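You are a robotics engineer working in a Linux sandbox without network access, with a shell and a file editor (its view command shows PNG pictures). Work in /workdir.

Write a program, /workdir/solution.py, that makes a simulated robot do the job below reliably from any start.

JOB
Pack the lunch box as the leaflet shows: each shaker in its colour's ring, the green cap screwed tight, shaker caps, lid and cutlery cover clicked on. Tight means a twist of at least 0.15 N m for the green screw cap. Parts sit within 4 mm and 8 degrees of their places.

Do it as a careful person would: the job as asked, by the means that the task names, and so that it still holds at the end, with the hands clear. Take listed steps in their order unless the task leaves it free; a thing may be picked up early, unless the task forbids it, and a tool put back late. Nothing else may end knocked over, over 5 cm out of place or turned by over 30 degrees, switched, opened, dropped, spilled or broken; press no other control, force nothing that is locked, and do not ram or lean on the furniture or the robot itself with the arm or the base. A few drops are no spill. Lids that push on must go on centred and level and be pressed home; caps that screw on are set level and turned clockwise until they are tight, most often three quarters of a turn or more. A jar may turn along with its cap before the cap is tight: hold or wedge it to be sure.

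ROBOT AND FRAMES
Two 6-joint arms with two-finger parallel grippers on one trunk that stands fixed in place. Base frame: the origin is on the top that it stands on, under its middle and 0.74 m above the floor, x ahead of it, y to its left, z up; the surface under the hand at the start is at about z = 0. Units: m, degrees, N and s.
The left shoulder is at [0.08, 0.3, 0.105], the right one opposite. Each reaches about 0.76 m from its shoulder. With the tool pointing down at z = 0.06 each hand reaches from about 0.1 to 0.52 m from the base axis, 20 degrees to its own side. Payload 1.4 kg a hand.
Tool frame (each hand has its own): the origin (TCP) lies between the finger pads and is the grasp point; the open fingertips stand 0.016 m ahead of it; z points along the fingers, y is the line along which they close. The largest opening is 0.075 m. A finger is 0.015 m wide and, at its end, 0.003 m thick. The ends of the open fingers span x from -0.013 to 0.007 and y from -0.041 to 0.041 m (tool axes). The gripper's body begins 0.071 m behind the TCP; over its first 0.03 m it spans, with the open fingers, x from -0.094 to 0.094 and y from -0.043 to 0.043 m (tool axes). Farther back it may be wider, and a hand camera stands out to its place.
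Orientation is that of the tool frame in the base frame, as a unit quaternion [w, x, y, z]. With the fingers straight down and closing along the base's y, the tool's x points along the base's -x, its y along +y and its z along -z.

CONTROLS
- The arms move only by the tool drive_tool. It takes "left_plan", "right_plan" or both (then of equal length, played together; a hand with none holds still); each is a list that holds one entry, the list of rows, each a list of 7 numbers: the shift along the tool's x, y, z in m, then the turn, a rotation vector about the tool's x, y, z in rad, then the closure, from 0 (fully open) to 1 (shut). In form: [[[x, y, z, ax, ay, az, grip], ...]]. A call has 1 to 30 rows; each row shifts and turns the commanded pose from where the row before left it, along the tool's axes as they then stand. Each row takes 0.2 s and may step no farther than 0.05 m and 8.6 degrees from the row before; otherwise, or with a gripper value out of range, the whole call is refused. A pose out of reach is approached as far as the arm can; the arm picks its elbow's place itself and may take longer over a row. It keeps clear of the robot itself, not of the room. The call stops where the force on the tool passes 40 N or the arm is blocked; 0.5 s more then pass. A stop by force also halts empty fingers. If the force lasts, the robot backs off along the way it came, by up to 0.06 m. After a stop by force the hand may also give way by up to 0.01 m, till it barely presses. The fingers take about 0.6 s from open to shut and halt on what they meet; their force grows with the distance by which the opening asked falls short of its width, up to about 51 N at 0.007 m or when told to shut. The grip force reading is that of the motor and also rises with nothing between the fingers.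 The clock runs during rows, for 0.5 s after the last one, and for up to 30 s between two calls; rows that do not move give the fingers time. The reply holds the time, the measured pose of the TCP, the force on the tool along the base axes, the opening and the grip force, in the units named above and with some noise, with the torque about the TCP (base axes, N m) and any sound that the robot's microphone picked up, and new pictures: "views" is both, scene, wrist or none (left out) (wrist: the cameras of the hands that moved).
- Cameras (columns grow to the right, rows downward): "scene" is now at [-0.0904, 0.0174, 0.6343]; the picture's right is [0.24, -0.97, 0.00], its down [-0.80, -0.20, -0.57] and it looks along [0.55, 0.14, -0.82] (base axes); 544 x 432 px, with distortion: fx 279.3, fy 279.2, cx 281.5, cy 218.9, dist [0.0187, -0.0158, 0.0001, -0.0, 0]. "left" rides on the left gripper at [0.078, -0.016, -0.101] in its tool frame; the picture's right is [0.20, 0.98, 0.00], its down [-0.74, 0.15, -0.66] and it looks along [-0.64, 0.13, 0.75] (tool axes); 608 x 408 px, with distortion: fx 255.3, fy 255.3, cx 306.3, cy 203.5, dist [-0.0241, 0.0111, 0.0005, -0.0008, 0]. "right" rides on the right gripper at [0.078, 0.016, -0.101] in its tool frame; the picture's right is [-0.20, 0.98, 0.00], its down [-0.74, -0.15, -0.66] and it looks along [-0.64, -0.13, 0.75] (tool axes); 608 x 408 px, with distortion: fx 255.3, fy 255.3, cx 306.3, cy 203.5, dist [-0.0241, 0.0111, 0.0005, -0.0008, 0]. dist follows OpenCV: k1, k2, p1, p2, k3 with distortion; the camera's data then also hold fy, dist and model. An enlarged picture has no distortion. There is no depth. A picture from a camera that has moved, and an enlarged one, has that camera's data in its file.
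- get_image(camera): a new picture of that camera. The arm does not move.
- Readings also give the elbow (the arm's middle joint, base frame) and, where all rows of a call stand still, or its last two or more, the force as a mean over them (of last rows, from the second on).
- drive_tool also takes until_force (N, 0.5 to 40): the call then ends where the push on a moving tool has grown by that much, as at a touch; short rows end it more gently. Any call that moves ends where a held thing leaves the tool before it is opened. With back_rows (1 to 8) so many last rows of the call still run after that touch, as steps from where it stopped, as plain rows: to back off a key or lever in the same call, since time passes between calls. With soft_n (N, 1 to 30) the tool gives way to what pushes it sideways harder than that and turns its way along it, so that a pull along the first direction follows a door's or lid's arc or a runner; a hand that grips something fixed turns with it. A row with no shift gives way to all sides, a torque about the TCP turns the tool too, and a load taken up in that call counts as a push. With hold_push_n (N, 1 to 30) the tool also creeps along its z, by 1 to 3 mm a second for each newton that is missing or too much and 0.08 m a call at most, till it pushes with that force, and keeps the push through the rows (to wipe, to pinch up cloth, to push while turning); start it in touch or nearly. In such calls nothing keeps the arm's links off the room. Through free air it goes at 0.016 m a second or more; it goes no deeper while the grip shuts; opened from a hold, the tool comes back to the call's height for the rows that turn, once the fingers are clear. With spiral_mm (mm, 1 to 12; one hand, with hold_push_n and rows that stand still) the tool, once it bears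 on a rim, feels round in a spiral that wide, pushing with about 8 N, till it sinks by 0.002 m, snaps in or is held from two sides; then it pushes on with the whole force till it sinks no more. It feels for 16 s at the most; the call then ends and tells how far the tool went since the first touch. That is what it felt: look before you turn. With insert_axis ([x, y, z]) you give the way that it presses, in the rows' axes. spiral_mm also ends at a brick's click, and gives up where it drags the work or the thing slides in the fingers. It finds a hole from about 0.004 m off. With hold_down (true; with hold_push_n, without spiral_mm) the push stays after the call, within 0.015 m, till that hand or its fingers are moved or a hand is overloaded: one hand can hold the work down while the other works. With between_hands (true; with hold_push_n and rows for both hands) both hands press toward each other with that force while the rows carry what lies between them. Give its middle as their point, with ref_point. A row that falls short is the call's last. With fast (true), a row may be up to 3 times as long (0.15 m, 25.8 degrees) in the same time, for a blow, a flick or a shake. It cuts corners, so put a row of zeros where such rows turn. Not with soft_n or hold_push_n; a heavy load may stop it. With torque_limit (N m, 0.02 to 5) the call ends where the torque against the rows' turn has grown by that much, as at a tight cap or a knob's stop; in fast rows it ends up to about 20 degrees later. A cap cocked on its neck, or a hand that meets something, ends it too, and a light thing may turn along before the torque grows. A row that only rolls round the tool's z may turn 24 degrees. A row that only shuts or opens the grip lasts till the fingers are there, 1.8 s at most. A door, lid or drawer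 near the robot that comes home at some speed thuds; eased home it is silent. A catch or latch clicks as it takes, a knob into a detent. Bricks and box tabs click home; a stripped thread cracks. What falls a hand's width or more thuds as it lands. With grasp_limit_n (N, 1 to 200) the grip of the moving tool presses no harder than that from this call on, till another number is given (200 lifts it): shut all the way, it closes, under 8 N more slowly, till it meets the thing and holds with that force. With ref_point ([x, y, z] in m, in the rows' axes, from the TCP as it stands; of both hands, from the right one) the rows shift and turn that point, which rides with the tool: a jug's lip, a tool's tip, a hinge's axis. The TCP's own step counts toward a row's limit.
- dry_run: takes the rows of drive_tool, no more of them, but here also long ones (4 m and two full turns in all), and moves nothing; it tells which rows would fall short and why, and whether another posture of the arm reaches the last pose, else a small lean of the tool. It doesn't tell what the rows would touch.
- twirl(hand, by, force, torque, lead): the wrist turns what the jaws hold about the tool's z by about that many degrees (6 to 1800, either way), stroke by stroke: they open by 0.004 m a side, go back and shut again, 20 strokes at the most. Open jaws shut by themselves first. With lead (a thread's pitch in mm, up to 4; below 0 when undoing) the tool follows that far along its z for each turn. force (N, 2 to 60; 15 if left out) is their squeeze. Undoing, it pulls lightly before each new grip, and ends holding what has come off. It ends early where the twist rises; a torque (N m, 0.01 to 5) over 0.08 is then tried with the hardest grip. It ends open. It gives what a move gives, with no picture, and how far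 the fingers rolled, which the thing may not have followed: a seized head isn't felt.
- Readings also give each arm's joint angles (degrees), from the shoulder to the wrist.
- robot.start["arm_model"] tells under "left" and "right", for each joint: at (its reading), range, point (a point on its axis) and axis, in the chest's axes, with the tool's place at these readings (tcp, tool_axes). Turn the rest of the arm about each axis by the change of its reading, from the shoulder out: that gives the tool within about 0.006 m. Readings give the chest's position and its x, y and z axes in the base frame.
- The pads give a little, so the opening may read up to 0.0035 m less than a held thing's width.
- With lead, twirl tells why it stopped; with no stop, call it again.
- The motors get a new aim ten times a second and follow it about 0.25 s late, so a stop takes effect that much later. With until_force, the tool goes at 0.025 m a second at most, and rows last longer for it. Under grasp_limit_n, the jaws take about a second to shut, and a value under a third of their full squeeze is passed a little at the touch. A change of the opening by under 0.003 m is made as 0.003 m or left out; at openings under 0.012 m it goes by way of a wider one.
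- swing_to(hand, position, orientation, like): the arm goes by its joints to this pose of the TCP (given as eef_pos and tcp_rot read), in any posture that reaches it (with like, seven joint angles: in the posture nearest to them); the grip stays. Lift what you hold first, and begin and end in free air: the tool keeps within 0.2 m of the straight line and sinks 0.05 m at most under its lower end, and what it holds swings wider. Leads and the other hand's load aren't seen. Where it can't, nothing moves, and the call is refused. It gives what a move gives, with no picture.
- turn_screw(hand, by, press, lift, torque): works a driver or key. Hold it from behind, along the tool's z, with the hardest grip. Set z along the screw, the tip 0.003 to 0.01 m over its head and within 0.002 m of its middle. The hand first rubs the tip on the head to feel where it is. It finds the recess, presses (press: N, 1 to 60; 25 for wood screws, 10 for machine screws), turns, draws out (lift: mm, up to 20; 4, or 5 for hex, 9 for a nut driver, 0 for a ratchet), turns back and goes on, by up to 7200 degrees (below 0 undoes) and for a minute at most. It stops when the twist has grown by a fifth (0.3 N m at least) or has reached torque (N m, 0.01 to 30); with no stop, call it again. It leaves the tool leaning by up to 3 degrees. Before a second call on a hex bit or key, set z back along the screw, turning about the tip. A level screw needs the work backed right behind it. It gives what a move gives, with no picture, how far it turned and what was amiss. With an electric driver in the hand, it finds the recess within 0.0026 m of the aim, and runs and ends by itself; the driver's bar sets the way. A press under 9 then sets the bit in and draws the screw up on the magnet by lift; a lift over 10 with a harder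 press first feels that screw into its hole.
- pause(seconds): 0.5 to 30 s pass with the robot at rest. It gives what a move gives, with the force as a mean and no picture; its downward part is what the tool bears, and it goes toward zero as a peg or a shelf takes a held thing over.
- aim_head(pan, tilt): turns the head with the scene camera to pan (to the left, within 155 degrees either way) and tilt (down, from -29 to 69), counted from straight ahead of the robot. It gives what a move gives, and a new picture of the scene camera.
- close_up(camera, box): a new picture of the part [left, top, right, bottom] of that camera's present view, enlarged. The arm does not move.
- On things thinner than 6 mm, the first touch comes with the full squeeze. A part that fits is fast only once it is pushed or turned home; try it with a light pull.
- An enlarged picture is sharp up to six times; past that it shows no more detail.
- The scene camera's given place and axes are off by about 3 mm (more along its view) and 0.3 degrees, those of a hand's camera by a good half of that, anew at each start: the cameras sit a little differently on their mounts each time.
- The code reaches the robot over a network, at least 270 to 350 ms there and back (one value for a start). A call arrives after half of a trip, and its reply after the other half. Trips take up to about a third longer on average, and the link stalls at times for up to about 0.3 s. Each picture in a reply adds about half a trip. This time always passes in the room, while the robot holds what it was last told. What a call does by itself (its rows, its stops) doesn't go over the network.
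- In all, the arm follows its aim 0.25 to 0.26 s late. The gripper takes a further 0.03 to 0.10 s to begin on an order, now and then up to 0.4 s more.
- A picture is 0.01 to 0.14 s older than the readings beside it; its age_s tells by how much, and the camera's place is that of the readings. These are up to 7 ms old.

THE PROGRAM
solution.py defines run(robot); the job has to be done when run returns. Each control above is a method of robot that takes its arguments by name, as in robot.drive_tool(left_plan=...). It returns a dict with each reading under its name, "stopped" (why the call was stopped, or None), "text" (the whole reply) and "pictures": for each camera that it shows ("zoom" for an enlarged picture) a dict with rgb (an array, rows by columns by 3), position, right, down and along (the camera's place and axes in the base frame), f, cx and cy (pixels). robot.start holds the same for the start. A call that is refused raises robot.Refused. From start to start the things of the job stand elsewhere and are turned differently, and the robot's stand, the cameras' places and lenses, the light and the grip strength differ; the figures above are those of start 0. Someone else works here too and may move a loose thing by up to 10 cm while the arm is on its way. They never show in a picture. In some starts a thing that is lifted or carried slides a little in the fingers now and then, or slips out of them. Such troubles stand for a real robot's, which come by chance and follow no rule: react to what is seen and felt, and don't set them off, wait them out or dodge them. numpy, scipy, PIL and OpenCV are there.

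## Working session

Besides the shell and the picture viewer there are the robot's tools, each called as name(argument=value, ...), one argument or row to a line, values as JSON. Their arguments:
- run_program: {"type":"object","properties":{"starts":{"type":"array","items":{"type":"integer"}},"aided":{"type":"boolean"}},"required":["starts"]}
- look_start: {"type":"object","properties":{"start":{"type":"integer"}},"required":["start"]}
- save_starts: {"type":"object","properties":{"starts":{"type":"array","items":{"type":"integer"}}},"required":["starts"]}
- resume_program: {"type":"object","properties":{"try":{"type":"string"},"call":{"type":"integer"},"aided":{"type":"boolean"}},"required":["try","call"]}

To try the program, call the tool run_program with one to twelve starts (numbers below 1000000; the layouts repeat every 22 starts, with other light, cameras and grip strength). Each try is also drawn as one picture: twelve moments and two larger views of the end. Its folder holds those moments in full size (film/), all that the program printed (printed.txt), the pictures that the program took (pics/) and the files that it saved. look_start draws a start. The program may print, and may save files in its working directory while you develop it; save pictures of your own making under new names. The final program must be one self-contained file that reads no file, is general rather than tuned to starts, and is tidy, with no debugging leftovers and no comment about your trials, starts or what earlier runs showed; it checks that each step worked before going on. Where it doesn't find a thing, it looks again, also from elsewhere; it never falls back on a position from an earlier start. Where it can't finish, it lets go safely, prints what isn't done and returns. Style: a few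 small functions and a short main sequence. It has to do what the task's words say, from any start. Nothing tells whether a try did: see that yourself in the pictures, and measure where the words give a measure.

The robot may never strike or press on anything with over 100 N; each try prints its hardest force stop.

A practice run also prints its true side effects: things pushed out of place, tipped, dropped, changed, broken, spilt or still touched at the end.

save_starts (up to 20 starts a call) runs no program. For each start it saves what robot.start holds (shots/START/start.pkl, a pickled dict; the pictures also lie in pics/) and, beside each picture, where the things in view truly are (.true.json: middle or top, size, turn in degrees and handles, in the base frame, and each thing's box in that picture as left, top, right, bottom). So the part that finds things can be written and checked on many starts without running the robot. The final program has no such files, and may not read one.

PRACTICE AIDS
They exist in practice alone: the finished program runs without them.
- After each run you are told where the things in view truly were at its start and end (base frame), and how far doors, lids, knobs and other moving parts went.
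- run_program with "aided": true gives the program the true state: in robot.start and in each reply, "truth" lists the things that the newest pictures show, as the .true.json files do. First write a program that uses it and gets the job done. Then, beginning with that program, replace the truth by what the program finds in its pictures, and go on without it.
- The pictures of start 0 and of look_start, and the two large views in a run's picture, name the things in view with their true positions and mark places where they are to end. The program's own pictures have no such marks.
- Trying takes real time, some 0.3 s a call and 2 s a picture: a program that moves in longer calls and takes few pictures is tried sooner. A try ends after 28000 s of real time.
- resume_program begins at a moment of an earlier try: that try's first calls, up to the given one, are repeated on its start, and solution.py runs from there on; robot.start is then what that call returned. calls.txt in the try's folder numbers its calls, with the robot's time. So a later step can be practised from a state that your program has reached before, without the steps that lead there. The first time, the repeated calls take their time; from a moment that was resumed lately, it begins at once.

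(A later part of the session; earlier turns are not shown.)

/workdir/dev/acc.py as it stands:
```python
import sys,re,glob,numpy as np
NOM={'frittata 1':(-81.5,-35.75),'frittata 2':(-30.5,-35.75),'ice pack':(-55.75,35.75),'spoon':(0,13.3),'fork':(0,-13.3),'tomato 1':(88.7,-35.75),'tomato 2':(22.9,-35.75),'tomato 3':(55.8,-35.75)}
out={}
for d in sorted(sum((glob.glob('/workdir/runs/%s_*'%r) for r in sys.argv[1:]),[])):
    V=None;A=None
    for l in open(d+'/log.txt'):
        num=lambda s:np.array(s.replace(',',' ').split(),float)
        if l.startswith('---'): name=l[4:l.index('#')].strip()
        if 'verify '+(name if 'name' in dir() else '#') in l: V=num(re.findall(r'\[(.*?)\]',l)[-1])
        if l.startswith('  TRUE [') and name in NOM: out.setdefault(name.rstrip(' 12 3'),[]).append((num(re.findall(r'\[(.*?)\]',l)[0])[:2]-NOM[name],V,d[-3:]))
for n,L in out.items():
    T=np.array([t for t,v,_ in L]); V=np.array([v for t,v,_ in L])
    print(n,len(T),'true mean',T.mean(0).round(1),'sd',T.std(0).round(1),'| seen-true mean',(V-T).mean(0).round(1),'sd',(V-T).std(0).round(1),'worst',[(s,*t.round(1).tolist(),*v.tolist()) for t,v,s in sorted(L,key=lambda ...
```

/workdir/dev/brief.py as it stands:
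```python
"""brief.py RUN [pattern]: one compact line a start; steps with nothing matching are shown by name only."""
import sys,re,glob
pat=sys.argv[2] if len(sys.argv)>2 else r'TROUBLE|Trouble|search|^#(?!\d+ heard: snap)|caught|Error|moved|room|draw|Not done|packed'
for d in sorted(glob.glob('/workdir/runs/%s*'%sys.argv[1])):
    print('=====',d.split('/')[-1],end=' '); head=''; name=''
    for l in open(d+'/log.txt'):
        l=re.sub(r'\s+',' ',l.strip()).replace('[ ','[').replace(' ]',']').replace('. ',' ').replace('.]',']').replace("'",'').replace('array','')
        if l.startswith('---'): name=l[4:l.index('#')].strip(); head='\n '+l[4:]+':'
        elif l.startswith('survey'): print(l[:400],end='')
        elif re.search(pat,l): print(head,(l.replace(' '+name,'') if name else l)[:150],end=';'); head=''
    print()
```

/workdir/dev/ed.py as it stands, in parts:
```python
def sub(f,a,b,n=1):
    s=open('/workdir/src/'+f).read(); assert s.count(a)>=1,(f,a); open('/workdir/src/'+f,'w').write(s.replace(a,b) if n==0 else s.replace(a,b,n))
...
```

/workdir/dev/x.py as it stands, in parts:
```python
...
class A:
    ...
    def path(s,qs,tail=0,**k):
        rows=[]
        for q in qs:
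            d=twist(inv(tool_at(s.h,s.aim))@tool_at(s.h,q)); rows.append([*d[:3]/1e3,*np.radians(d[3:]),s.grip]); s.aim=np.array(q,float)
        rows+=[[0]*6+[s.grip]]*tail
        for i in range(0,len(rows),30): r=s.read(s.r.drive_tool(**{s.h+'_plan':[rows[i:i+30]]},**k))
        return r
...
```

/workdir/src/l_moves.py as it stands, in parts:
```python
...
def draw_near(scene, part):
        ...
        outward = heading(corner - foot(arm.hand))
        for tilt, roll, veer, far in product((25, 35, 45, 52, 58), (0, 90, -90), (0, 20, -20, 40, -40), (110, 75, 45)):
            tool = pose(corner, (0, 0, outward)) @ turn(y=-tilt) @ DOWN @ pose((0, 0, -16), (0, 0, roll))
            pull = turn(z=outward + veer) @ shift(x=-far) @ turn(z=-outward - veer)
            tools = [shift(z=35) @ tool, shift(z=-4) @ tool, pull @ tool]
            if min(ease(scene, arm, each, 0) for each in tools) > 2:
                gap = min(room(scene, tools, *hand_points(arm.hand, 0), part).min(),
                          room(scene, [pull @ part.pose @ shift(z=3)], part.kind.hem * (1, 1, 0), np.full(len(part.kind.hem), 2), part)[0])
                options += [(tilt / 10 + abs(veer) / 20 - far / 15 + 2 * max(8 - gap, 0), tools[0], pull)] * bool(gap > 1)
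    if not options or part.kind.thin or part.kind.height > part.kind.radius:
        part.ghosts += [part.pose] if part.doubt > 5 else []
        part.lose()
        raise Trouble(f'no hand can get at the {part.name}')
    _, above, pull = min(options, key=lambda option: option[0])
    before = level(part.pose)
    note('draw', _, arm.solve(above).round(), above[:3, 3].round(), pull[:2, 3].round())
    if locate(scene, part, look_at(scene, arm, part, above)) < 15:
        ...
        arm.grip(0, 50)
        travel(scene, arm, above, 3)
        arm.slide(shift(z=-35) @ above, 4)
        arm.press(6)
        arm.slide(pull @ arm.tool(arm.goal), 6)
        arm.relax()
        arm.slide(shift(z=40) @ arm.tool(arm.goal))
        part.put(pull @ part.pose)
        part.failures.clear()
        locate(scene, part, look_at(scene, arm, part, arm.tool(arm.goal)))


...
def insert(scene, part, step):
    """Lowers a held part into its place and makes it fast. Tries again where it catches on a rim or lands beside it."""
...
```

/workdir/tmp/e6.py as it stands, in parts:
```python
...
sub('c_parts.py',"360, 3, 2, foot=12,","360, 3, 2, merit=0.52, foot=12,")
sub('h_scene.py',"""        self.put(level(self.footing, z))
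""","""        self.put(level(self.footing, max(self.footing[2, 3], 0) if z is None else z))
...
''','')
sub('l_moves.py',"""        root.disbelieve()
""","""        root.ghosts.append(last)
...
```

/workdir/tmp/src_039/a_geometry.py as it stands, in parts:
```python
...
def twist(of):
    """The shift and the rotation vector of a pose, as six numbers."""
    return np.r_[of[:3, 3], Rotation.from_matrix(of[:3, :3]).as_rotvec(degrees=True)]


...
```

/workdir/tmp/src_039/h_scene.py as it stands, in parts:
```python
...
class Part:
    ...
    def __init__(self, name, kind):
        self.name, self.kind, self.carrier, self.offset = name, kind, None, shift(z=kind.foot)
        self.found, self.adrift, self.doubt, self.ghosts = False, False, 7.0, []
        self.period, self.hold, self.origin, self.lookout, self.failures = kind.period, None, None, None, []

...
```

```bash
cd /workdir; python3 - <<'E'
import sys; sys.path.insert(0,'dev')
from ed import *
sub('h_scene.py',"self.found, self.adrift, self.doubt, self.ghosts = False, False, 7.0, []","self.found, self.adrift, self.doubt, self.ghosts, self.pulls = False, False, 7.0, [], []")
sub('l_moves.py',"                options += [(tilt / 10 + abs(veer) / 20 - far / 15 + 2 * max(8 - gap, 0), tools[0], pull)] * bool(gap > 1)",
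"""                tried = sum(norm(twist(inv(old) @ tools[0])) < 20 for old in part.pulls)
                options += [(tilt / 10 + abs(veer) / 20 - far / 15 + 2 * max(8 - gap, 0) + 3 * tried, tools[0], pull)] * bool(gap > 1)""")
sub('l_moves.py',"        part.failures.clear()\n","        part.failures.clear()\n        part.pulls.append(above)\n")
E
cat src/h_scene.py | sed -n '/^class Scene/,$p'; cat src/i_route.py; cat dev/build.py
```

```text
class Scene:
    """The robot and what it knows of the things round it."""

    def __init__(self, robot):
        self.robot = robot
        self.arms = [Arm(robot, hand) for hand in SIDE]
        self.parts = {name: Part(name, kind) for name, kind in THINGS.items()}
        self.done, self.borders = set(), None

    def __getitem__(self, name):
        return self.parts[name]

    def bodies(self, *but):
        return [part.body for part in self.parts.values() if part.known and part not in but]

    def loose(self):
        """The things of the job that lie by themselves."""
        return [part for part in self.parts.values() if part.kind.holds and part.carrier is None]

    def stake_out(self):
        """Takes the stretch of table that the things of the job lie on as the one to work in."""
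        self.borders = ConvexHull(np.concatenate([part.hem[:, :2] for part in self.loose() if part.known])).equations

    def beyond(self, points):
        return (points[..., :2] @ self.borders[:, :2].T + self.borders[:, 2]).max(-1)


def ground(scene, part, at):
    """The height of what a part would lie on at this place."""
    flat = [other.body for other in scene.parts.values() if other.known and other.kind in (TRAY, DISH, BOX, LID, COVER)]
    return max(100 - cast(flat, np.r_[at[:2, 3], 100], np.array([[0, 0, -1.0]]))[0][0], 0) if part.kind.small else at[2, 3]


def pick_out(scene, part, views, surer=0.0, around=(250, 0), radius=1000):
    """Where some pictures show a part lying, apart from other things that are known; None if they don't."""
    kind, best, found = part.kind, part.kind.merit + surer, None
    taken = [other.body for other in scene.parts.values() if other is not part and other.known
             and (other.kind.solids[0].colour == kind.solids[0].colour or other.kind in (LEAFLET, BOARD) or other.kind.small)]
    for shape in (kind, kind.on_side) if part.adrift and kind in (POT, SALT, PEPPER, FRITTATA) else (kind,):
        for merit, at, view in search(views, shape, part.footing[2, 3], np.array(around), radius, taken):
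            sight = view.eye - at[:3, 3]
            at = shift(*sight * (ground(scene, part, at) - at[2, 3]) / sight[2]) @ at
            at = part.like(at) if shape is kind else at @ kind.toppled
            merit -= 0.17 * any(apart(at, ghost) < 20 for ghost in part.ghosts)
            if merit > best:
                best, found = merit, at
    return found


def find(scene, parts, views, *zone):
    """Puts those of some parts that are missing where the pictures show them."""
    for part in parts:
        if not part.known and (at := pick_out(scene, part, views, *zone)) is not None:
            part.put(at)


def orient(scene, views):
    """Takes the empty box to lie end for end, if its white and black rings show clearly better that way."""
    def merit(at):
        fits = (Fit([view], BOX.solids[1:5], at, (3, 3, 0, 0, 0, 0), 4, [(BOX.solids[:1], at)], most=150) for view in views)
        return max(fit.score * min(fit.count / 50, 1) for fit in fits)

    box = scene['box']
    if box.known and not scene.done and merit(box.pose @ turn(z=180)) > merit(box.pose) + 0.3:
        box.put(box.pose @ turn(z=180))


def head_view(scene, pan, crops):
    """Enlarged pictures from the head at this pan. `crops` gives their boxes for the whole picture."""
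    whole = View(scene.robot.aim_head(pan=pan, tilt=58)['pictures']['scene'])
    views = [View(scene.robot.close_up(camera='scene', box=box)['pictures']['zoom']) for box in crops(whole)]
    for view in views:
        view.screens = [body for arm in scene.arms for body in arm.bodies()]
    return views


def halves(view):
    boxes = (np.tile(view.centre, 2) + view.focal[0] * np.array([-0.35, y - 0.28, 0.35, y + 0.28]) for y in (-0.24, 0.24))
    return [[int(edge) for edge in box] for box in boxes]


def survey(scene, parts, postures):
    """Looks the table over from the head for these parts, with the arms out of the way in some postures.
    Gives the pictures."""
    views, leaflet = [], scene['leaflet']
    for posture in postures:
        for arm in scene.arms:
            stow(scene, arm, posture)
        views += [view for pan in (-70, -42, -14, 70, 42, 14) for view in head_view(scene, pan, halves)]
    arms = [view.screens for view in views]
    for part in parts:
        for view, screens in zip(views, arms):
            view.screens = screens + [leaflet.body] * leaflet.known
        if part.name == 'rack':
            for _, at, _ in search(views, RACKED, 0, np.zeros(2), 1200)[:1]:
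                part.put(at)
                scene['long divider'].put(at @ shift(0, 22, 6))
                scene['short divider'].put(at @ shift(0, -22, 6))
        elif part.name == 'rest':
            if scene['fork'].known:
                part.put(level(scene['fork'].pose, 0) @ shift(y=26.5))
        else:
            if part.adrift:
                find(scene, [part], views, SURE, part.pose[:2, 3], 150)
            find(scene, [part], views, SURE if part.kind.holds else 0)
    orient(scene, views)
    return views
# ---------------------------------------------------------------- ways for the arms

TUCKED = np.array([-75, -15, 75, 75, 90, 0.0])
PARKED = np.array([-145, 50, 30, 80, 90, 0.0])


def held_by(scene, arm):
    return next((part for part in scene.parts.values() if part.carrier is arm), None)


def other_arm(scene, arm):
    return scene.arms[1 - scene.arms.index(arm)]


def slack(joints):
    """How far joint angles are from the ends of their ranges. A nearly straight elbow adds little reach."""
    return min(*joints - LOWEST, *HIGHEST - joints, max(joints[2] - LOWEST[2], 0) ** 2 / 45)


def leeway(scene, arm, joints, opening):
    """How much room a posture has: before the robot's guard, as reckoned and as met with, between the wrist's motor
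    and the leaflet, and between the load and the upper arm."""
    gaps = [crowding(joints, opening)] + [2 * abs(joints - refused).max() - 16 for refused in arm.refused]
    (shoulder, _, wrist, _, tool), leaflet, held = links(arm.hand, joints), scene['leaflet'], held_by(scene, arm)
    if leaflet.known:
        gaps.append(LEAFLET.solids[1].distance(carried(inv(leaflet.pose) @ pose(arm.errors[:3]) @ wrist, (55, 0, -70))) - 58)
    if held and held.kind is not BOX:
        gaps.append(LIMBS[0][0].distance(carried(inv(shoulder) @ tool @ held.offset, held.kind.hem)).min() - 8)
    return min(gaps)


def ease(scene, arm, tool, opening):
    """How far a pose of the tool is from all limits of the arm, in about degrees."""
    joints = arm.solve(tool)
    spare = slack(joints)
    return spare if spare < 0 else min(spare, leeway(scene, arm, joints, opening) / 2 + 1.5)


def room(scene, tools, points, margins, *but):
    """For each of some poses: how far points that ride with it keep from everything but the parts named."""
    tools = np.array(tools)
    placed = points @ tools[:, :3, :3].transpose(0, 2, 1) + tools[:, None, :3, 3]
    return clearance(placed, margins, scene.bodies(*but) + [(STAND, np.eye(4))])


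def outfit(scene, arm):
    """Points all over a hand and its load, and how far to keep things from each."""
    points, margins = hand_points(arm.hand, arm.gape)
    held = held_by(scene, arm)
    load = carried(held.offset, held.kind.hem) if held else np.zeros((0, 3))
    return np.r_[points, load], np.r_[margins, np.zeros(len(load))]


def pinch(scene, arm, path):
    """By how much the hand and its load lack room along a path of joint angles: in all, and at the worst."""
    postures = np.concatenate([np.linspace(start, end, int(abs(end - start).max() / 3) + 2) for start, end in zip(path, path[1:])])
    tools = np.array([arm.tool(joints) for joints in postures])
    gaps = room(scene, tools, *outfit(scene, arm), held_by(scene, arm))
    gaps = np.minimum(gaps, [leeway(scene, arm, joints, arm.gape) + 15 for joints in postures])
    gone = np.r_[0, norm(np.diff(tools[:, :3, 3], axis=0), axis=1).cumsum()]
    needed = np.minimum(np.minimum(gaps[0] + 0.1 * gone, gaps[-1] + 0.1 * (gone[-1] - gone)), 18) - 2
    lack = np.maximum(needed - gaps, 0)
    return lack @ lack, lack.max()


def posture_for(arm, tool):
    """A posture for a pose on the way. A nearly straight elbow might flip through."""
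    return np.clip(arm.solve(tool), LOWEST + (2, 2, 8, 2, 2, 2), HIGHEST - 2)


def raised(arm, joints, height, radius):
    """A posture like this one, with the tool at least so high and at most so far out."""
    tool = arm.tool(joints)
    out = tool[:2, 3] - foot(arm.hand)[:2]
    return posture_for(arm, shift(*out * min(radius / norm(out) - 1, 0), max(height - tool[2, 3], 0)) @ tool)


def route(scene, arm, joints):
    """A clear path to a posture, without its end: up, over and down, and bent at random for as long as that helps."""
    ends, tried, chance = (arm.goal, joints), [], np.random.default_rng(0)
    hang, far = outfit(scene, arm)[0][:, 2].max(), apart(*map(arm.tool, ends)) > 100
    for height, radius in product((0, 60, 85, 115, 160, 210)[int(far):], (np.inf, 330)):
        first, last = ([raised(arm, end, height + hang, out) for out in (np.inf, radius)] for end in ends)
        vias = [*first, (first[1] + last[1]) / 2, *last[::-1]]
        tried.append((pinch(scene, arm, [ends[0], *vias, ends[1]]), vias))
        if tried[-1][0][0] == 0:
            return vias
    lack, vias = min(tried, key=lambda item: item[0])
    for which in chance.integers(len(vias), size=300):
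        if lack[1] > 2:
            tool = arm.tool(vias[which])
            tool = pose(tool[:3, 3] + chance.normal(0, 18, 3), (0, 0, chance.normal(0, 15))) @ shift(*-tool[:3, 3]) @ tool
            bent = [*vias[:which], posture_for(arm, tool), *vias[which + 1:]]
            lack, vias = min((lack, vias), (pinch(scene, arm, [ends[0], *bent, ends[1]]), bent), key=lambda item: item[0])
    if lack[1] > 12:
        raise Trouble(f'there is no clear way for the {arm.hand} arm')
    return vias


def stow(scene, arm, posture=TUCKED):
    """Takes an arm out of the way."""
    if abs(arm.goal - posture).max() > 5:
        near, far = (np.r_[max(joints[0], -130), TUCKED[1:]] for joints in (arm.goal, posture))
        arm.follow([*route(scene, arm, near), near, far, posture])
        arm.aim = None


def travel(scene, arm, tool, within=np.inf, onward=SINK):
    """Takes an arm's tool to a pose in free air, from which it is to go on in some direction."""
    stow(scene, other_arm(scene, arm))
    if arm.goal[0] < PARKED[0] + 5:
        stow(scene, arm)
    joints = arm.solve(tool)
    if slack(joints) < -1:
        raise Trouble(f'the {arm.hand} arm cannot reach that far')
    arm.land(tool, within, route(scene, arm, joints) if abs(joints - arm.goal).max() > 3 else (), onward)
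"""Joins src into one self-contained solution.py without the development notes."""
import glob,re,sys
parts=[]
for f in sorted(glob.glob('/workdir/src/*.py')):
    parts.append(''.join(l for l in open(f) if not re.match(r'\s*(note\(|scene\.robot\.(keep|mark)\()',l)).strip('\n'))
s='\n\n\n'.join(parts)+'\n'; compile(s,'solution.py','exec')
assert not re.search(r'note\(|robot\.(last|n\b|keep|mark)|open\(',s)
open(sys.argv[1] if len(sys.argv)>1 else '/workdir/solution.py','w').write(s); print(len(s.splitlines()),'lines')
```

run_program(
  starts=[198,199,200,201,202,203,204,205,206,207,208,209],
  aided=true,
)

```text
start 198: the program ran to its end; ended at 2148 s after 986 calls; force stops 0; side effects: none; picture: runs/043_start198/film.png
truly, at the start (base frame, m): lunch box middle [0.305, 0.249, 0.021], turned -97.0 degrees; long divider middle [0.486, 0.246, 0.024], turned -85.0 degrees; short divider middle [0.442, 0.242, 0.024], turned -85.0 degrees; ice pack middle [0.428, -0.124, 0.018], turned -92.0 degrees; frittata square middle [0.173, 0.139, 0.015], turned 85.0 degrees; frittata square middle [0.542, -0.154, 0.015], turned -13.0 degrees; orange tomato middle [0.558, -0.073, 0.012], turned -99.0 degrees; orange tomato middle [0.595, -0.019, 0.012], turned -143.0 degrees; orange tomato middle [0.414, 0.068, 0.018], turned 116.0 degrees; dressing pot middle [0.128, -0.135, 0.022], turned -170.0 degrees; salt shaker middle [0.121, 0.18, 0.022], turned -119.0 degrees; pepper shaker middle [0.278, 0.008, 0.022], turned 177.0 degrees; travel fork middle [0.421, 0.471, 0.016], turned -118.0 degrees; travel spoon middle [0.468, 0.446, 0.016], turned -118.0 degrees; green screw cap middle [0.248, -0.052, 0.008], turned 171.0 degrees; white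 shaker cap middle [0.099, 0.098, 0.006], turned -153.0 degrees
truly, at the end (base frame, m): lunch box middle [0.305, 0.252, 0.021], turned -97.0 degrees; travel fork middle [0.292, 0.254, 0.063], turned -97.0 degrees; travel spoon middle [0.319, 0.251, 0.063], turned -98.0 degrees; lunch box lid middle [0.305, 0.252, 0.054], turned 83.0 degrees; cutlery cover middle [0.305, 0.252, 0.077], turned -97.0 degrees; frittata wedge middle [0.272, -0.38, 0.025], turned 0.0 degrees; frittata wedge middle [0.272, -0.3, 0.025], turned 0.0 degrees; frittata wedge middle [0.404, -0.38, 0.025], turned 180.0 degrees
calls 986 t 2147.6 cpu 67 MB 269

start 199: the program ran to its end; ended at 1683 s after 786 calls; force stops 0; side effects: none; picture: runs/043_start199/film.png
truly, at the start (base frame, m): lunch box middle [0.306, 0.266, 0.021], turned -87.0 degrees; long divider middle [0.487, 0.261, 0.024], turned -100.0 degrees; short divider middle [0.443, 0.268, 0.024], turned -100.0 degrees; ice pack middle [0.302, -0.003, 0.018], turned -110.0 degrees; frittata square middle [0.251, 0.101, 0.015], turned 41.0 degrees; frittata square middle [0.355, -0.144, 0.015], turned -114.0 degrees; orange tomato middle [0.418, 0.142, 0.012], turned -32.0 degrees; orange tomato middle [0.484, 0.101, 0.018], turned -19.0 degrees; orange tomato middle [0.375, -0.027, 0.018], turned -167.0 degrees; dressing pot middle [0.086, 0.125, 0.022], turned 34.0 degrees; salt shaker middle [0.285, -0.127, 0.022], turned 106.0 degrees; pepper shaker middle [0.183, 0.112, 0.022], turned -82.0 degrees; travel fork middle [0.411, 0.468, 0.016], turned -91.0 degrees; travel spoon middle [0.464, 0.467, 0.016], turned -91.0 degrees; green screw cap middle [0.135, -0.139, 0.008], turned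 99.0 degrees; white shaker cap middle [0.539, -0.104, 0.006], turned -162.0 degrees
truly, at the end (base frame, m): lunch box middle [0.305, 0.267, 0.021], turned -87.0 degrees; travel fork middle [0.291, 0.265, 0.063], turned -87.0 degrees; travel spoon middle [0.317, 0.265, 0.063], turned -87.0 degrees; lunch box lid middle [0.305, 0.267, 0.054], turned -87.0 degrees; cutlery cover middle [0.305, 0.267, 0.077], turned 93.0 degrees; frittata wedge middle [0.272, -0.38, 0.025], turned 0.0 degrees; serving platter middle [0.365, -0.59, 0.008], turned -90.0 degrees; frittata wedge middle [0.272, -0.3, 0.025], turned 0.0 degrees; frittata wedge middle [0.404, -0.38, 0.025], turned 180.0 degrees
calls 786 t 1683.2 cpu 55 MB 295

start 200: the program ran to its end; ended at 1740 s after 809 calls; force stops 0; side effects: none; picture: runs/043_start200/film.png
truly, at the start (base frame, m): lunch box middle [0.235, 0.328, 0.021], turned 179.0 degrees; long divider middle [0.453, 0.25, 0.024], turned -94.0 degrees; short divider middle [0.409, 0.253, 0.024], turned -94.0 degrees; ice pack middle [0.256, 0.108, 0.018], turned -172.0 degrees; frittata square middle [0.41, 0.077, 0.021], turned 55.0 degrees; frittata square middle [0.448, -0.128, 0.015], turned -24.0 degrees; orange tomato middle [0.301, -0.075, 0.012], turned 170.0 degrees; orange tomato middle [0.41, -0.034, 0.018], turned 26.0 degrees; orange tomato middle [0.228, -0.035, 0.012], turned -118.0 degrees; dressing pot middle [0.104, -0.038, 0.022], turned -5.0 degrees; salt shaker middle [0.18, 0.171, 0.022], turned 127.0 degrees; pepper shaker middle [0.335, 0.188, 0.022], turned -166.0 degrees; travel fork middle [0.374, 0.486, 0.016], turned -54.0 degrees; travel spoon middle [0.416, 0.517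, 0.016], turned -54.0 degrees; green screw cap middle [0.304, 0.027, 0.008], turned -95.0 degrees; white shaker cap middle [0.09, 0.139, 0.006], turned 111.0 degrees
truly, at the end (base frame, m): lunch box middle [0.279, 0.339, 0.021], turned -92.0 degrees; travel fork middle [0.266, 0.339, 0.063], turned -93.0 degrees; travel spoon middle [0.292, 0.338, 0.063], turned -93.0 degrees; lunch box lid middle [0.279, 0.339, 0.054], turned -92.0 degrees; cutlery cover middle [0.279, 0.339, 0.077], turned 88.0 degrees; frittata wedge middle [0.272, -0.3, 0.025], turned 0.0 degrees; cutlery rest middle [0.394, 0.504, 0.006], turned -54.0 degrees
calls 809 t 1740.2 cpu 55 MB 297

start 201: the program ran to its end; ended at 1510 s after 689 calls; force stops 0; side effects: none; picture: runs/043_start201/film.png
truly, at the start (base frame, m): lunch box middle [0.219, 0.464, 0.021], turned -167.0 degrees; long divider middle [0.471, 0.482, 0.024], turned -107.0 degrees; short divider middle [0.428, 0.495, 0.024], turned -107.0 degrees; ice pack middle [0.284, 0.17, 0.018], turned -4.0 degrees; frittata square middle [0.312, 0.263, 0.015], turned -162.0 degrees; frittata square middle [0.408, 0.111, 0.015], turned 111.0 degrees; orange tomato middle [0.62, 0.237, 0.012], turned 167.0 degrees; orange tomato middle [0.394, 0.047, 0.012], turned 168.0 degrees; orange tomato middle [0.26, 0.099, 0.012], turned -144.0 degrees; dressing pot middle [0.171, 0.191, 0.022], turned 12.0 degrees; salt shaker middle [0.337, 0.332, 0.022], turned -86.0 degrees; pepper shaker middle [0.593, 0.096, 0.022], turned -176.0 degrees; travel fork middle [0.44, 0.699, 0.016], turned -74.0 degrees; travel spoon middle [0.491, 0.714, 0.016], turned -74.0 degrees; green screw cap middle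 [0.165, 0.274, 0.008], turned 176.0 degrees; white shaker cap middle [0.193, 0.044, 0.006], turned 159.0 degrees
truly, at the end (base frame, m): lunch box middle [0.234, 0.476, 0.021], turned 164.0 degrees; long divider middle [0.235, 0.475, 0.022], turned 164.0 degrees; short divider middle [0.234, 0.476, 0.022], turned -106.0 degrees; ice pack middle [0.277, 0.425, 0.022], turned -16.0 degrees; frittata square middle [0.322, 0.486, 0.019], turned 164.0 degrees; frittata square middle [0.274, 0.5, 0.019], turned 164.0 degrees; orange tomato middle [0.19, 0.526, 0.016], turned 136.0 degrees; orange tomato middle [0.158, 0.534, 0.016], turned 121.0 degrees; orange tomato middle [0.222, 0.517, 0.016], turned 65.0 degrees; dressing pot middle [0.197, 0.449, 0.026], turned 108.0 degrees; salt shaker middle [0.16, 0.459, 0.026], turned -87.0 degrees; pepper shaker middle [0.132, 0.468, 0.026], turned 178.0 degrees; green screw cap middle [0.197, 0.449, 0.046], turned -135.0 degrees; white shaker cap middle [0.16, 0.459, 0.046], turned -142.0 degrees; black shaker cap middle [0.132, 0.468, 0.046], turned -21.0 degrees; lunch box lid middle [0.234, 0.476, 0.054], turned -16.0 degrees
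calls 689 t 1509.6 cpu 66 MB 293

start 202: the program ran to its end; ended at 1708 s after 794 calls; force stops 0; side effects: none; picture: runs/043_start202/film.png
truly, at the start (base frame, m): lunch box middle [0.323, -0.131, 0.021], turned -89.0 degrees; long divider middle [0.481, -0.174, 0.024], turned -83.0 degrees; short divider middle [0.437, -0.179, 0.024], turned -83.0 degrees; ice pack middle [0.291, -0.365, 0.018], turned -176.0 degrees; frittata square middle [0.414, -0.292, 0.019], turned 11.0 degrees; frittata square middle [0.343, -0.516, 0.015], turned -14.0 degrees; orange tomato middle [0.406, -0.363, 0.018], turned 130.0 degrees; orange tomato middle [0.309, -0.305, 0.012], turned -150.0 degrees; orange tomato middle [0.55, -0.412, 0.012], turned 149.0 degrees; dressing pot middle [0.104, -0.026, 0.022], turned 83.0 degrees; salt shaker middle [0.082, -0.518, 0.022], turned -61.0 degrees; pepper shaker middle [0.246, -0.465, 0.022], turned 57.0 degrees; travel fork middle [0.421, 0.079, 0.016], turned -92.0 degrees; travel spoon middle [0.474, 0.077, 0.016], turned -92.0 degrees; green screw cap middle [0.146, -0.41, 0.008], turned -77.0 degrees; white shaker cap middle [0.528, -0.525, 0.006], turned -170.0 degrees
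truly, at the end (base frame, m): lunch box middle [0.322, -0.132, 0.021], turned -89.0 degrees; travel fork middle [0.308, -0.136, 0.063], turned -89.0 degrees; travel spoon middle [0.334, -0.132, 0.063], turned -89.0 degrees; lunch box lid middle [0.322, -0.132, 0.054], turned 91.0 degrees; cutlery cover middle [0.322, -0.132, 0.077], turned 91.0 degrees; frittata wedge middle [0.272, -0.62, 0.025], turned 0.0 degrees; frittata wedge middle [0.272, -0.7, 0.025], turned 0.0 degrees; frittata wedge middle [0.272, -0.78, 0.025], turned 0.0 degrees; frittata board middle [0.338, -0.7, 0.006], turned -90.0 degrees; frittata wedge middle [0.404, -0.7, 0.025], turned 180.0 degrees
truly, parts that move: green gift box right inner wall turns from 90 (shut) to 0 (open) degrees: 0 at the start, 0 to 0 on the way, 0 at the end; green gift box right lid wing turns from 90 (shut) to 0 (open) degrees: 0 at the start, 0 to 0 on the way, 0 at the end
calls 794 t 1707.6 cpu 51 MB 298

start 203: the program ran to its end; ended at 2052 s after 966 calls; force stops 0; side effects: none; picture: runs/043_start203/film.png
truly, at the start (base frame, m): lunch box middle [0.243, 0.207, 0.021], turned 177.0 degrees; long divider middle [0.453, 0.167, 0.024], turned -108.0 degrees; short divider middle [0.411, 0.181, 0.024], turned -108.0 degrees; ice pack middle [0.181, -0.206, 0.018], turned 17.0 degrees; frittata square middle [0.39, -0.093, 0.021], turned -72.0 degrees; frittata square middle [0.28, 0.02, 0.015], turned -88.0 degrees; orange tomato middle [0.331, -0.074, 0.012], turned 92.0 degrees; orange tomato middle [0.322, -0.122, 0.012], turned -72.0 degrees; orange tomato middle [0.105, -0.084, 0.012], turned 172.0 degrees; dressing pot middle [0.35, -0.192, 0.022], turned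 160.0 degrees; salt shaker middle [0.226, 0.005, 0.022], turned 175.0 degrees; pepper shaker middle [0.245, -0.049, 0.022], turned -59.0 degrees; travel fork middle [0.352, 0.407, 0.016], turned -122.0 degrees; travel spoon middle [0.396, 0.379, 0.016], turned -122.0 degrees; green screw cap middle [0.356, 0.049, 0.008], turned 171.0 degrees; white shaker cap middle [0.434, -0.218, 0.006], turned 10.0 degrees
truly, at the end (base frame, m): lunch box middle [0.254, 0.173, 0.021], turned -134.0 degrees; travel fork middle [0.245, 0.182, 0.063], turned -134.0 degrees; travel spoon middle [0.264, 0.163, 0.063], turned -134.0 degrees; lunch box lid middle [0.254, 0.173, 0.054], turned 46.0 degrees; cutlery cover middle [0.254, 0.173, 0.077], turned 46.0 degrees; frittata wedge middle [0.272, -0.48, 0.025], turned 0.0 degrees; frittata wedge middle [0.272, -0.4, 0.025], turned 0.0 degrees; frittata wedge middle [0.404, -0.48, 0.025], turned 180.0 degrees; frittata wedge middle [0.272, -0.32, 0.025], turned 0.0 degrees; frittata board middle [0.338, -0.4, 0.006], turned -90.0 degrees; serving platter middle [0.365, -0.69, 0.008], turned -90.0 degrees; frittata wedge middle [0.404, -0.4, 0.025], turned 180.0 degrees; pepper tin middle [0.16, 0.845, 0.009], turned 4.0 degrees; cutlery rest middle [0.375, 0.395, 0.006], turned -122.0 degrees
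calls 966 t 2051.6 cpu 61 MB 329

start 204: the program ran to its end; ended at 1939 s after 868 calls; force stops 0; side effects: none; picture: runs/043_start204/film.png
truly, at the start (base frame, m): lunch box middle [0.251, 0.362, 0.021], turned 132.0 degrees; long divider middle [0.483, 0.363, 0.024], turned -84.0 degrees; short divider middle [0.439, 0.358, 0.024], turned -84.0 degrees; ice pack middle [0.172, 0.15, 0.018], turned -169.0 degrees; frittata square middle [0.381, 0.096, 0.021], turned -40.0 degrees; frittata square middle [0.463, -0.032, 0.015], turned 157.0 degrees; orange tomato middle [0.469, 0.131, 0.018], turned 25.0 degrees; orange tomato middle [0.644, 0.079, 0.012], turned -162.0 degrees; orange tomato middle [0.425, 0.237, 0.012], turned -26.0 degrees; dressing pot middle [0.285, -0.048, 0.022], turned 94.0 degrees; salt shaker middle [0.063, 0.064, 0.022], turned 171.0 degrees; pepper shaker middle [0.124, -0.032, 0.022], turned -144.0 degrees; travel fork middle [0.416, 0.583, 0.016], turned -87.0 degrees; travel spoon middle [0.469, 0.586, 0.016], turned -87.0 degrees; green screw cap middle [0.332, 0.19, 0.008], turned -88.0 degrees; white shaker cap middle [0.275, 0.078, 0.006], turned -115.0 degrees
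truly, at the end (base frame, m): lunch box middle [0.254, 0.375, 0.021], turned 114.0 degrees; travel fork middle [0.268, 0.379, 0.063], turned 115.0 degrees; travel spoon middle [0.241, 0.369, 0.063], turned 114.0 degrees; lunch box lid middle [0.254, 0.375, 0.054], turned 114.0 degrees; cutlery cover middle [0.254, 0.375, 0.077], turned -66.0 degrees; tomato dish middle [0.24, -0.765, 0.005], turned -90.0 degrees
calls 868 t 1938.3 cpu 57 MB 297

start 205: the program ran to its end; ended at 1659 s after 764 calls; force stops 0; side effects: none; picture: runs/043_start205/film.png
truly, at the start (base frame, m): lunch box middle [0.3, 0.132, 0.021], turned -91.0 degrees; long divider middle [0.487, 0.163, 0.024], turned -77.0 degrees; short divider middle [0.444, 0.153, 0.024], turned -77.0 degrees; ice pack middle [0.315, -0.055, 0.018], turned -90.0 degrees; frittata square middle [0.431, -0.011, 0.019], turned 37.0 degrees; frittata square middle [0.25, -0.063, 0.015], turned -98.0 degrees; orange tomato middle [0.576, -0.112, 0.012], turned -27.0 degrees; orange tomato middle [0.508, -0.128, 0.018], turned -76.0 degrees; orange tomato middle [0.362, -0.218, 0.012], turned -68.0 degrees; dressing pot middle [0.136, 0.048, 0.022], turned -99.0 degrees; salt shaker middle [0.252, -0.143, 0.022], turned 76.0 degrees; pepper shaker middle [0.542, -0.226, 0.022], turned -44.0 degrees; travel fork middle [0.428, 0.376, 0.016], turned -69.0 degrees; travel spoon middle [0.478, 0.395, 0.016], turned -69.0 degrees; green screw cap middle [0.148, 0.175, 0.008], turned -144.0 degrees; white shaker cap middle [0.114, -0.156, 0.006], turned -32.0 degrees
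truly, at the end (base frame, m): lunch box middle [0.29, 0.134, 0.021], turned -91.0 degrees; travel fork middle [0.278, 0.134, 0.063], turned -91.0 degrees; travel spoon middle [0.303, 0.134, 0.063], turned -92.0 degrees; lunch box lid middle [0.29, 0.134, 0.054], turned 89.0 degrees; cutlery cover middle [0.29, 0.134, 0.077], turned 89.0 degrees; frittata wedge middle [0.272, -0.48, 0.025], turned 0.0 degrees; frittata wedge middle [0.272, -0.4, 0.025], turned 0.0 degrees; frittata wedge middle [0.404, -0.48, 0.025], turned 180.0 degrees; pepper tin middle [0.16, 0.845, 0.009], turned 4.0 degrees; serving platter middle [0.365, -0.69, 0.008], turned -90.0 degrees; frittata board middle [0.338, -0.4, 0.006], turned -90.0 degrees; frittata wedge middle [0.272, -0.32, 0.025], turned 0.0 degrees; frittata wedge middle [0.404, -0.4, 0.025], turned 180.0 degrees
calls 764 t 1658.9 cpu 53 MB 269

start 206: the program ran to its end; ended at 1872 s after 896 calls; force stops 0; side effects: none; picture: runs/043_start206/film.png
truly, at the start (base frame, m): lunch box middle [0.312, 0.055, 0.021], turned -90.0 degrees; long divider middle [0.486, 0.061, 0.024], turned -88.0 degrees; short divider middle [0.442, 0.06, 0.024], turned -88.0 degrees; ice pack middle [0.592, -0.343, 0.018], turned -111.0 degrees; frittata square middle [0.387, -0.344, 0.015], turned 108.0 degrees; frittata square middle [0.273, -0.116, 0.015], turned 112.0 degrees; orange tomato middle [0.484, -0.314, 0.012], turned -17.0 degrees; orange tomato middle [0.326, -0.242, 0.012], turned 84.0 degrees; orange tomato middle [0.224, -0.197, 0.012], turned 118.0 degrees; dressing pot middle [0.175, 0.123, 0.022], turned -97.0 degrees; salt shaker middle [0.186, -0.111, 0.022], turned 106.0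 degrees; pepper shaker middle [0.249, -0.264, 0.022], turned -56.0 degrees; travel fork middle [0.43, 0.309, 0.016], turned -99.0 degrees; travel spoon middle [0.482, 0.301, 0.016], turned -99.0 degrees; green screw cap middle [0.255, -0.335, 0.008], turned 165.0 degrees; white shaker cap middle [0.175, -0.171, 0.006], turned 20.0 degrees
truly, at the end (base frame, m): lunch box middle [0.308, 0.056, 0.021], turned -90.0 degrees; travel fork middle [0.294, 0.056, 0.063], turned -90.0 degrees; travel spoon middle [0.32, 0.056, 0.063], turned -90.0 degrees; lunch box lid middle [0.308, 0.056, 0.054], turned -90.0 degrees; cutlery cover middle [0.308, 0.056, 0.077], turned 90.0 degrees; pepper tin middle [0.16, 0.745, 0.009], turned 4.0 degrees; frittata wedge middle [0.272, -0.42, 0.025], turned 0.0 degrees; frittata board middle [0.338, -0.5, 0.006], turned -90.0 degrees; frittata wedge middle [0.404, -0.58, 0.025], turned 180.0 degrees; frittata wedge middle [0.404, -0.5, 0.025], turned 180.0 degrees; frittata wedge middle [0.404, -0.42, 0.025], turned 180.0 degrees
calls 896 t 1872.2 cpu 56 MB 329

start 207: the program ran to its end; ended at 1747 s after 818 calls; force stops 0; side effects: none; picture: runs/043_start207/film.png
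truly, at the start (base frame, m): lunch box middle [0.302, 0.268, 0.021], turned -90.0 degrees; long divider middle [0.459, 0.253, 0.024], turned -94.0 degrees; short divider middle [0.415, 0.256, 0.024], turned -94.0 degrees; ice pack middle [0.126, -0.133, 0.018], turned 95.0 degrees; frittata square middle [0.306, -0.04, 0.015], turned 69.0 degrees; frittata square middle [0.389, -0.046, 0.021], turned -124.0 degrees; orange tomato middle [0.475, 0.117, 0.012], turned 4.0 degrees; orange tomato middle [0.244, 0.095, 0.012], turned 142.0 degrees; orange tomato middle [0.278, -0.147, 0.012], turned -122.0 degrees; dressing pot middle [0.149, 0.156, 0.022], turned -137.0 degrees; salt shaker middle [0.092, 0.092, 0.022], turned -87.0 degrees; pepper shaker middle [0.619, 0.02, 0.022], turned -162.0 degrees; travel fork middle [0.401, 0.498, 0.016], turned -68.0 degrees; travel spoon middle [0.45, 0.517, 0.016], turned -68.0 degrees; green screw cap middle [0.326, 0.059, 0.008], turned 21.0 degrees; white shaker cap middle [0.1, -0.023, 0.006], turned -53.0 degrees
truly, at the end (base frame, m): lunch box middle [0.3, 0.271, 0.021], turned -90.0 degrees; travel fork middle [0.285, 0.269, 0.063], turned -91.0 degrees; travel spoon middle [0.312, 0.271, 0.063], turned -91.0 degrees; lunch box lid middle [0.3, 0.271, 0.054], turned 89.0 degrees; cutlery cover middle [0.3, 0.271, 0.077], turned 90.0 degrees; frittata wedge middle [0.272, -0.38, 0.025], turned 0.0 degrees; serving platter middle [0.365, -0.59, 0.008], turned -90.0 degrees; frittata wedge middle [0.272, -0.3, 0.025], turned 0.0 degrees; frittata wedge middle [0.404, -0.38, 0.025], turned 180.0 degrees; frittata board middle [0.338, -0.3, 0.006], turned -90.0 degrees
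calls 818 t 1746.4 cpu 58 MB 296

start 208: the program ran to its end; ended at 1796 s after 849 calls; force stops 0; side effects: none; picture: runs/043_start208/film.png
truly, at the start (base frame, m): lunch box middle [0.292, 0.152, 0.021], turned -89.0 degrees; long divider middle [0.502, 0.14, 0.024], turned -84.0 degrees; short divider middle [0.458, 0.135, 0.024], turned -84.0 degrees; ice pack middle [0.277, -0.083, 0.018], turned -99.0 degrees; frittata square middle [0.562, -0.211, 0.015], turned -156.0 degrees; frittata square middle [0.41, 0.046, 0.015], turned -3.0 degrees; orange tomato middle [0.077, 0.041, 0.012], turned -155.0 degrees; orange tomato middle [0.507, -0.044, 0.018], turned -38.0 degrees; orange tomato middle [0.43, -0.238, 0.012], turned 21.0 degrees; dressing pot middle [0.117, -0.108, 0.022], turned 65.0 degrees; salt shaker middle [0.159, 0.146, 0.022], turned 16.0 degrees; pepper shaker middle [0.282, -0.004, 0.022], turned 26.0 degrees; travel fork middle [0.454, 0.36, 0.016], turned -85.0 degrees; travel spoon middle [0.506, 0.365, 0.016], turned -85.0 degrees; green screw cap middle [0.17, -0.206, 0.008], turned -71.0 degrees; white shaker cap middle [0.231, -0.234, 0.006], turned -77.0 degrees
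truly, at the end (base frame, m): lunch box middle [0.288, 0.151, 0.021], turned -89.0 degrees; travel fork middle [0.274, 0.149, 0.063], turned -89.0 degrees; travel spoon middle [0.3, 0.149, 0.063], turned -90.0 degrees; lunch box lid middle [0.288, 0.151, 0.054], turned 91.0 degrees; cutlery cover middle [0.288, 0.151, 0.077], turned -89.0 degrees; frittata wedge middle [0.272, -0.48, 0.025], turned 0.0 degrees; frittata wedge middle [0.272, -0.4, 0.025], turned 0.0 degrees; frittata wedge middle [0.404, -0.48, 0.025], turned 180.0 degrees; frittata wedge middle [0.272, -0.32, 0.025], turned 0.0 degrees; frittata board middle [0.338, -0.4, 0.006], turned -90.0 degrees; serving platter middle [0.365, -0.69, 0.008], turned -90.0 degrees; frittata wedge middle [0.404, -0.4, 0.025], turned 180.0 degrees; pepper tin middle [0.16, 0.845, 0.009], turned 4.0 degrees
calls 849 t 1796.3 cpu 57 MB 297

start 209: the program ran to its end; ended at 1697 s after 790 calls; force stops 0; side effects: none; picture: runs/043_start209/film.png
truly, at the start (base frame, m): lunch box middle [0.305, 0.039, 0.021], turned -93.0 degrees; long divider middle [0.492, 0.08, 0.024], turned -85.0 degrees; short divider middle [0.448, 0.076, 0.024], turned -85.0 degrees; ice pack middle [0.13, -0.087, 0.018], turned 91.0 degrees; frittata square middle [0.233, -0.154, 0.015], turned 39.0 degrees; frittata square middle [0.371, -0.177, 0.021], turned 88.0 degrees; orange tomato middle [0.616, -0.272, 0.012], turned 40.0 degrees; orange tomato middle [0.286, -0.221, 0.012], turned 77.0 degrees; orange tomato middle [0.418, -0.24, 0.018], turned 146.0 degrees; dressing pot middle [0.152, 0.072, 0.022], turned 98.0 degrees; salt shaker middle [0.315, -0.134, 0.022], turned 76.0 degrees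; pepper shaker middle [0.55, -0.279, 0.022], turned -56.0 degrees; travel fork middle [0.429, 0.279, 0.016], turned -92.0 degrees; travel spoon middle [0.482, 0.278, 0.016], turned -92.0 degrees; green screw cap middle [0.202, -0.31, 0.008], turned 2.0 degrees; white shaker cap middle [0.269, -0.321, 0.006], turned 24.0 degrees
truly, at the end (base frame, m): lunch box middle [0.301, 0.04, 0.021], turned -93.0 degrees; travel fork middle [0.287, 0.04, 0.063], turned -93.0 degrees; travel spoon middle [0.313, 0.038, 0.063], turned -93.0 degrees; lunch box lid middle [0.301, 0.04, 0.054], turned 87.0 degrees; cutlery cover middle [0.301, 0.04, 0.077], turned -93.0 degrees; frittata wedge middle [0.272, -0.5, 0.025], turned 0.0 degrees; frittata wedge middle [0.272, -0.42, 0.025], turned 0.0 degrees; pepper tin middle [0.16, 0.745, 0.009], turned 4.0 degrees; frittata board middle [0.338, -0.5, 0.006], turned -90.0 degrees; frittata wedge middle [0.404, -0.58, 0.025], turned 180.0 degrees; frittata wedge middle [0.404, -0.5, 0.025], turned 180.0 degrees; frittata wedge middle [0.404, -0.42, 0.025], turned 180.0 degrees
calls 790 t 1696.5 cpu 53 MB 271
```

```bash
cd /workdir; python3 dev/brief.py 043 | cut -c1-520; python3 dev/acc.py 043
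```

```text
===== 043_start198 survey (([-1.3, 2.1]), {frittata 1: ([2., 0., -4., 0]), tomato 1: ([2., 0., -5., 0]), tomato 3: ([1., 1., -5., 0]), fork: ([-4., 0., -0., 1])})
 tomato 3 # 415: Trouble: the fingers missed the;
 cover # 869: draw -3.833333333333333 [-27 60 34 55 91 2] [574 577 57] [-97 -52]; moved 0.03 [-31.6 89.6 -0.2 -0.1 -0.1 0.5]; Trouble: the left hand cannot get there with the;
 cover # 894: draw -3.833333333333333 [-42 64 31 52 89 88] [550 703 57] [-85 -70]; moved 0.21 [-4.6 10.1 -0 -0.1 -0.1 0]; Trouble: the left hand cannot get there with the;
 cover # 921: draw -2.833333333333333 [-24 42 64 53 91 2] [503 519 58] [-107 26]; moved 0.19 [5.2 18.9 -0 -0.1 -0.1 -1.6]; The lunch box is packed.;
===== 043_start199 survey (([4.3 , -2.75]), {})
 cover # 735: The lunch box is packed.;
===== 043_start200 survey (([-2.7 , -0.15]), {box: ([-35., -32., 0., -1])})
 long divider # 84: room [-48 -24 -0 0 -0 100] [114 0] left 0; search box 0.08 811 [-35.7 -33.4 -0 0 -0 0.5];
 short divider # 137: room [-12 24 1 0 -0 90] [78 8] left 0;
 cover # 733: The lunch box is packed.;
===== 043_start201 survey (([0.9 , -3.85]), {tomato 1: ([134., -53., -0., 0])})
 long divider # 86: room [-24 -12 0 0 -0 -30] [59 0] left 0;
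 spoon # 687: Trouble: there is no way to bring the to its place;
 spoon # 687: Trouble: there is no way to bring the to its place;
 spoon # 687: Trouble: there is no way to bring the to its place;
 spoon # 687: Trouble: there is no way to bring the to its place;
 spoon # 687: Trouble: there is no way to bring the to its place;
 spoon # 687: Trouble: there is no way to bring the to its place;
 spoon # 687: Trouble: there is no way to bring the to its place;
 spoon # 687: Trouble: there is no way to bring the to its place;
 spoon # 687: Trouble: there is no way to bring the to its place;
 spoon # 687: Trouble: there is no way to bring the to its place; Not done:, fork, cover;
===== 043_start202 survey (([-5., 3]), {salt shaker: ([5., 3., 0., 0])})
 cover # 719: The lunch box is packed.;
===== 043_start203 survey (([-1.8, 4.2]), {})
 long divider # 128: room [-12 36 0 0 -0 50] [84 0] left 0;
 lid # 740: #767 STOP stopped in row 6 (left hand): the held thing left the tool; the commanded pose is now the measured one; Trouble: the left arm was stopped: stopped in row 6 (left hand): the held thing left the tool; the commanded pose is now the measured one;
 cover # 924: The lunch box is packed.;
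===== 043_start204 survey (([0.8, -1.4]), {})
 long divider # 87: room [-0 -24 -0 0 0 -20] [38 0] left 0; caught [-2 -0.9 40.1 0.8 -1.9 0];
 frittata 2 # 235: caught [-0.6 -1 0.5 -0.5 0.3 0.2];
 pepper shaker # 433: #461 STOP stopped in row 3 (left hand): it sank and bears again, or is held from two sides; the commanded pose is now the measured one; #461 the left tool went since the first touch: [0.0013, -0.0012, -0.0088];
 cover # 797: The lunch box is packed.;
===== 043_start205 survey (([5.5, 4.6]), {tomato 3: ([2., 1., -5., 0])})
 cover # 717: #759 the left tool went since the first touch: [-0.0068, 0.0006, -0.0008]; The lunch box is packed.;
===== 043_start206 survey (([1.45, 4.6]), {})
 ice pack # 225: moved white cap 0.34 [0.1 -12.3 -0 -0 0 0]; caught [-1.4 -1.5 0.4 -0 0.3 0.1]; caught [-1.6 -1.3 0.2 -0.1 0.3 0.2];
 pot # 495: Trouble: the is not where it was;
 black cap # 576: moved white cap 0.08 [0.3 12.8 0 0 -0 -0];
 cover # 848: The lunch box is packed.;
===== 043_start207 survey (([-0.7 , -0.55]), {tomato 2: ([-0., -0., 4., 0]), pepper shaker: ([-2., -5., -0., 0])})
 pepper shaker # 352: #407 STOP stopped in row 3 (left hand): it sank and bears again, or is held from two sides; the commanded pose is now the measured one; #407 the left tool went since the first touch: [-0.0002, 0.0009, -0.008];
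 cover # 774: The lunch box is packed.;
===== 043_start208 survey (([1.25, -2.1]), {tomato 2: ([-77., -194., -8., 0])})
 frittata 2 # 196: caught [0.8 -0.2 0.9 0.1 0.3 0.1];
 ice pack # 246: caught [0.1 -0.7 0.5 -0.2 0.3 0.3];
 tomato 3 # 362: #373 right hand out of reach, approached as far as the arm can: row 1 (row 1: the arm would meet the robots body; short by 0.003 m and 0.0 degrees); Trouble: the right arm was stopped: out of reach;
 cover # 802: The lunch box is packed.;
===== 043_start209 survey (([0.1, -1.3]), {})
 frittata 2 # 190: caught [-1.7 1.3 0.1 -0 0.3 -0];
 cover # 746: The lunch box is packed.;
frittata 24 true mean [ 0.9 -0.3] sd [0.9 1.2] | seen-true mean [-0.1  0. ] sd [0.6 0.4] worst [('206', 2.5, -2.2, 2.0, -1.9), ('206', 2.5, -2.2, 1.5, -1.9), ('208', 2.8, -0.9, 2.3, -0.5), ('207', 2.5, -1.2, 1.9, -0.7)]
ice pack 12 true mean [0.6 0.1] sd [0.8 1.1] | seen-true mean [-0.1 -0.2] sd [0.7 0.3] worst [('204', -0.5, 2.5, -0.7, 1.6), ('209', 1.5, -1.6, 1.0, -1.4), ('207', 1.8, -0.8, 1.7, -0.8), ('208', 1.4, -0.8, -0.2, -0.6)]
tomato 36 true mean [ 0.3 -0.4] sd [0.8 0.7] | seen-true mean [-0.2  0. ] sd [0.8 0.4] worst [('209', -0.3, -2.1, 0.0, -1.3), ('209', -1.5, -1.4, -1.3, -0.2), ('208', 1.7, -0.9, -0.0, -0.0), ('198', 1.7, -0.5, 0.3, -0.5)]
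spoon 11 true mean [ 0.5 -0.7] sd [0.7 1. ] | seen-true mean [-0.   0.3] sd [0.6 0.4] worst [('209', 1.4, -2.2, 1.2, -1.3), ('199', 1.6, -1.4, 2.1, -0.8), ('208', 1.2, -1.3, 1.4, -1.0), ('205', 0.6, -1.3, -0.0, -0.7)]
fork 11 true mean [ 0.7 -0.1] sd [1.4 0.8] | seen-true mean [-0.4 -0.1] sd [0.8 0.2] worst [('202', 3.8, -0.8, 1.4, -1.0), ('207', 2.2, -0.7, 0.8, -1.0), ('204', -2.0, -1.1, -1.8, -1.8), ('208', 1.8, -0.7, 1.5, -0.4)]
```

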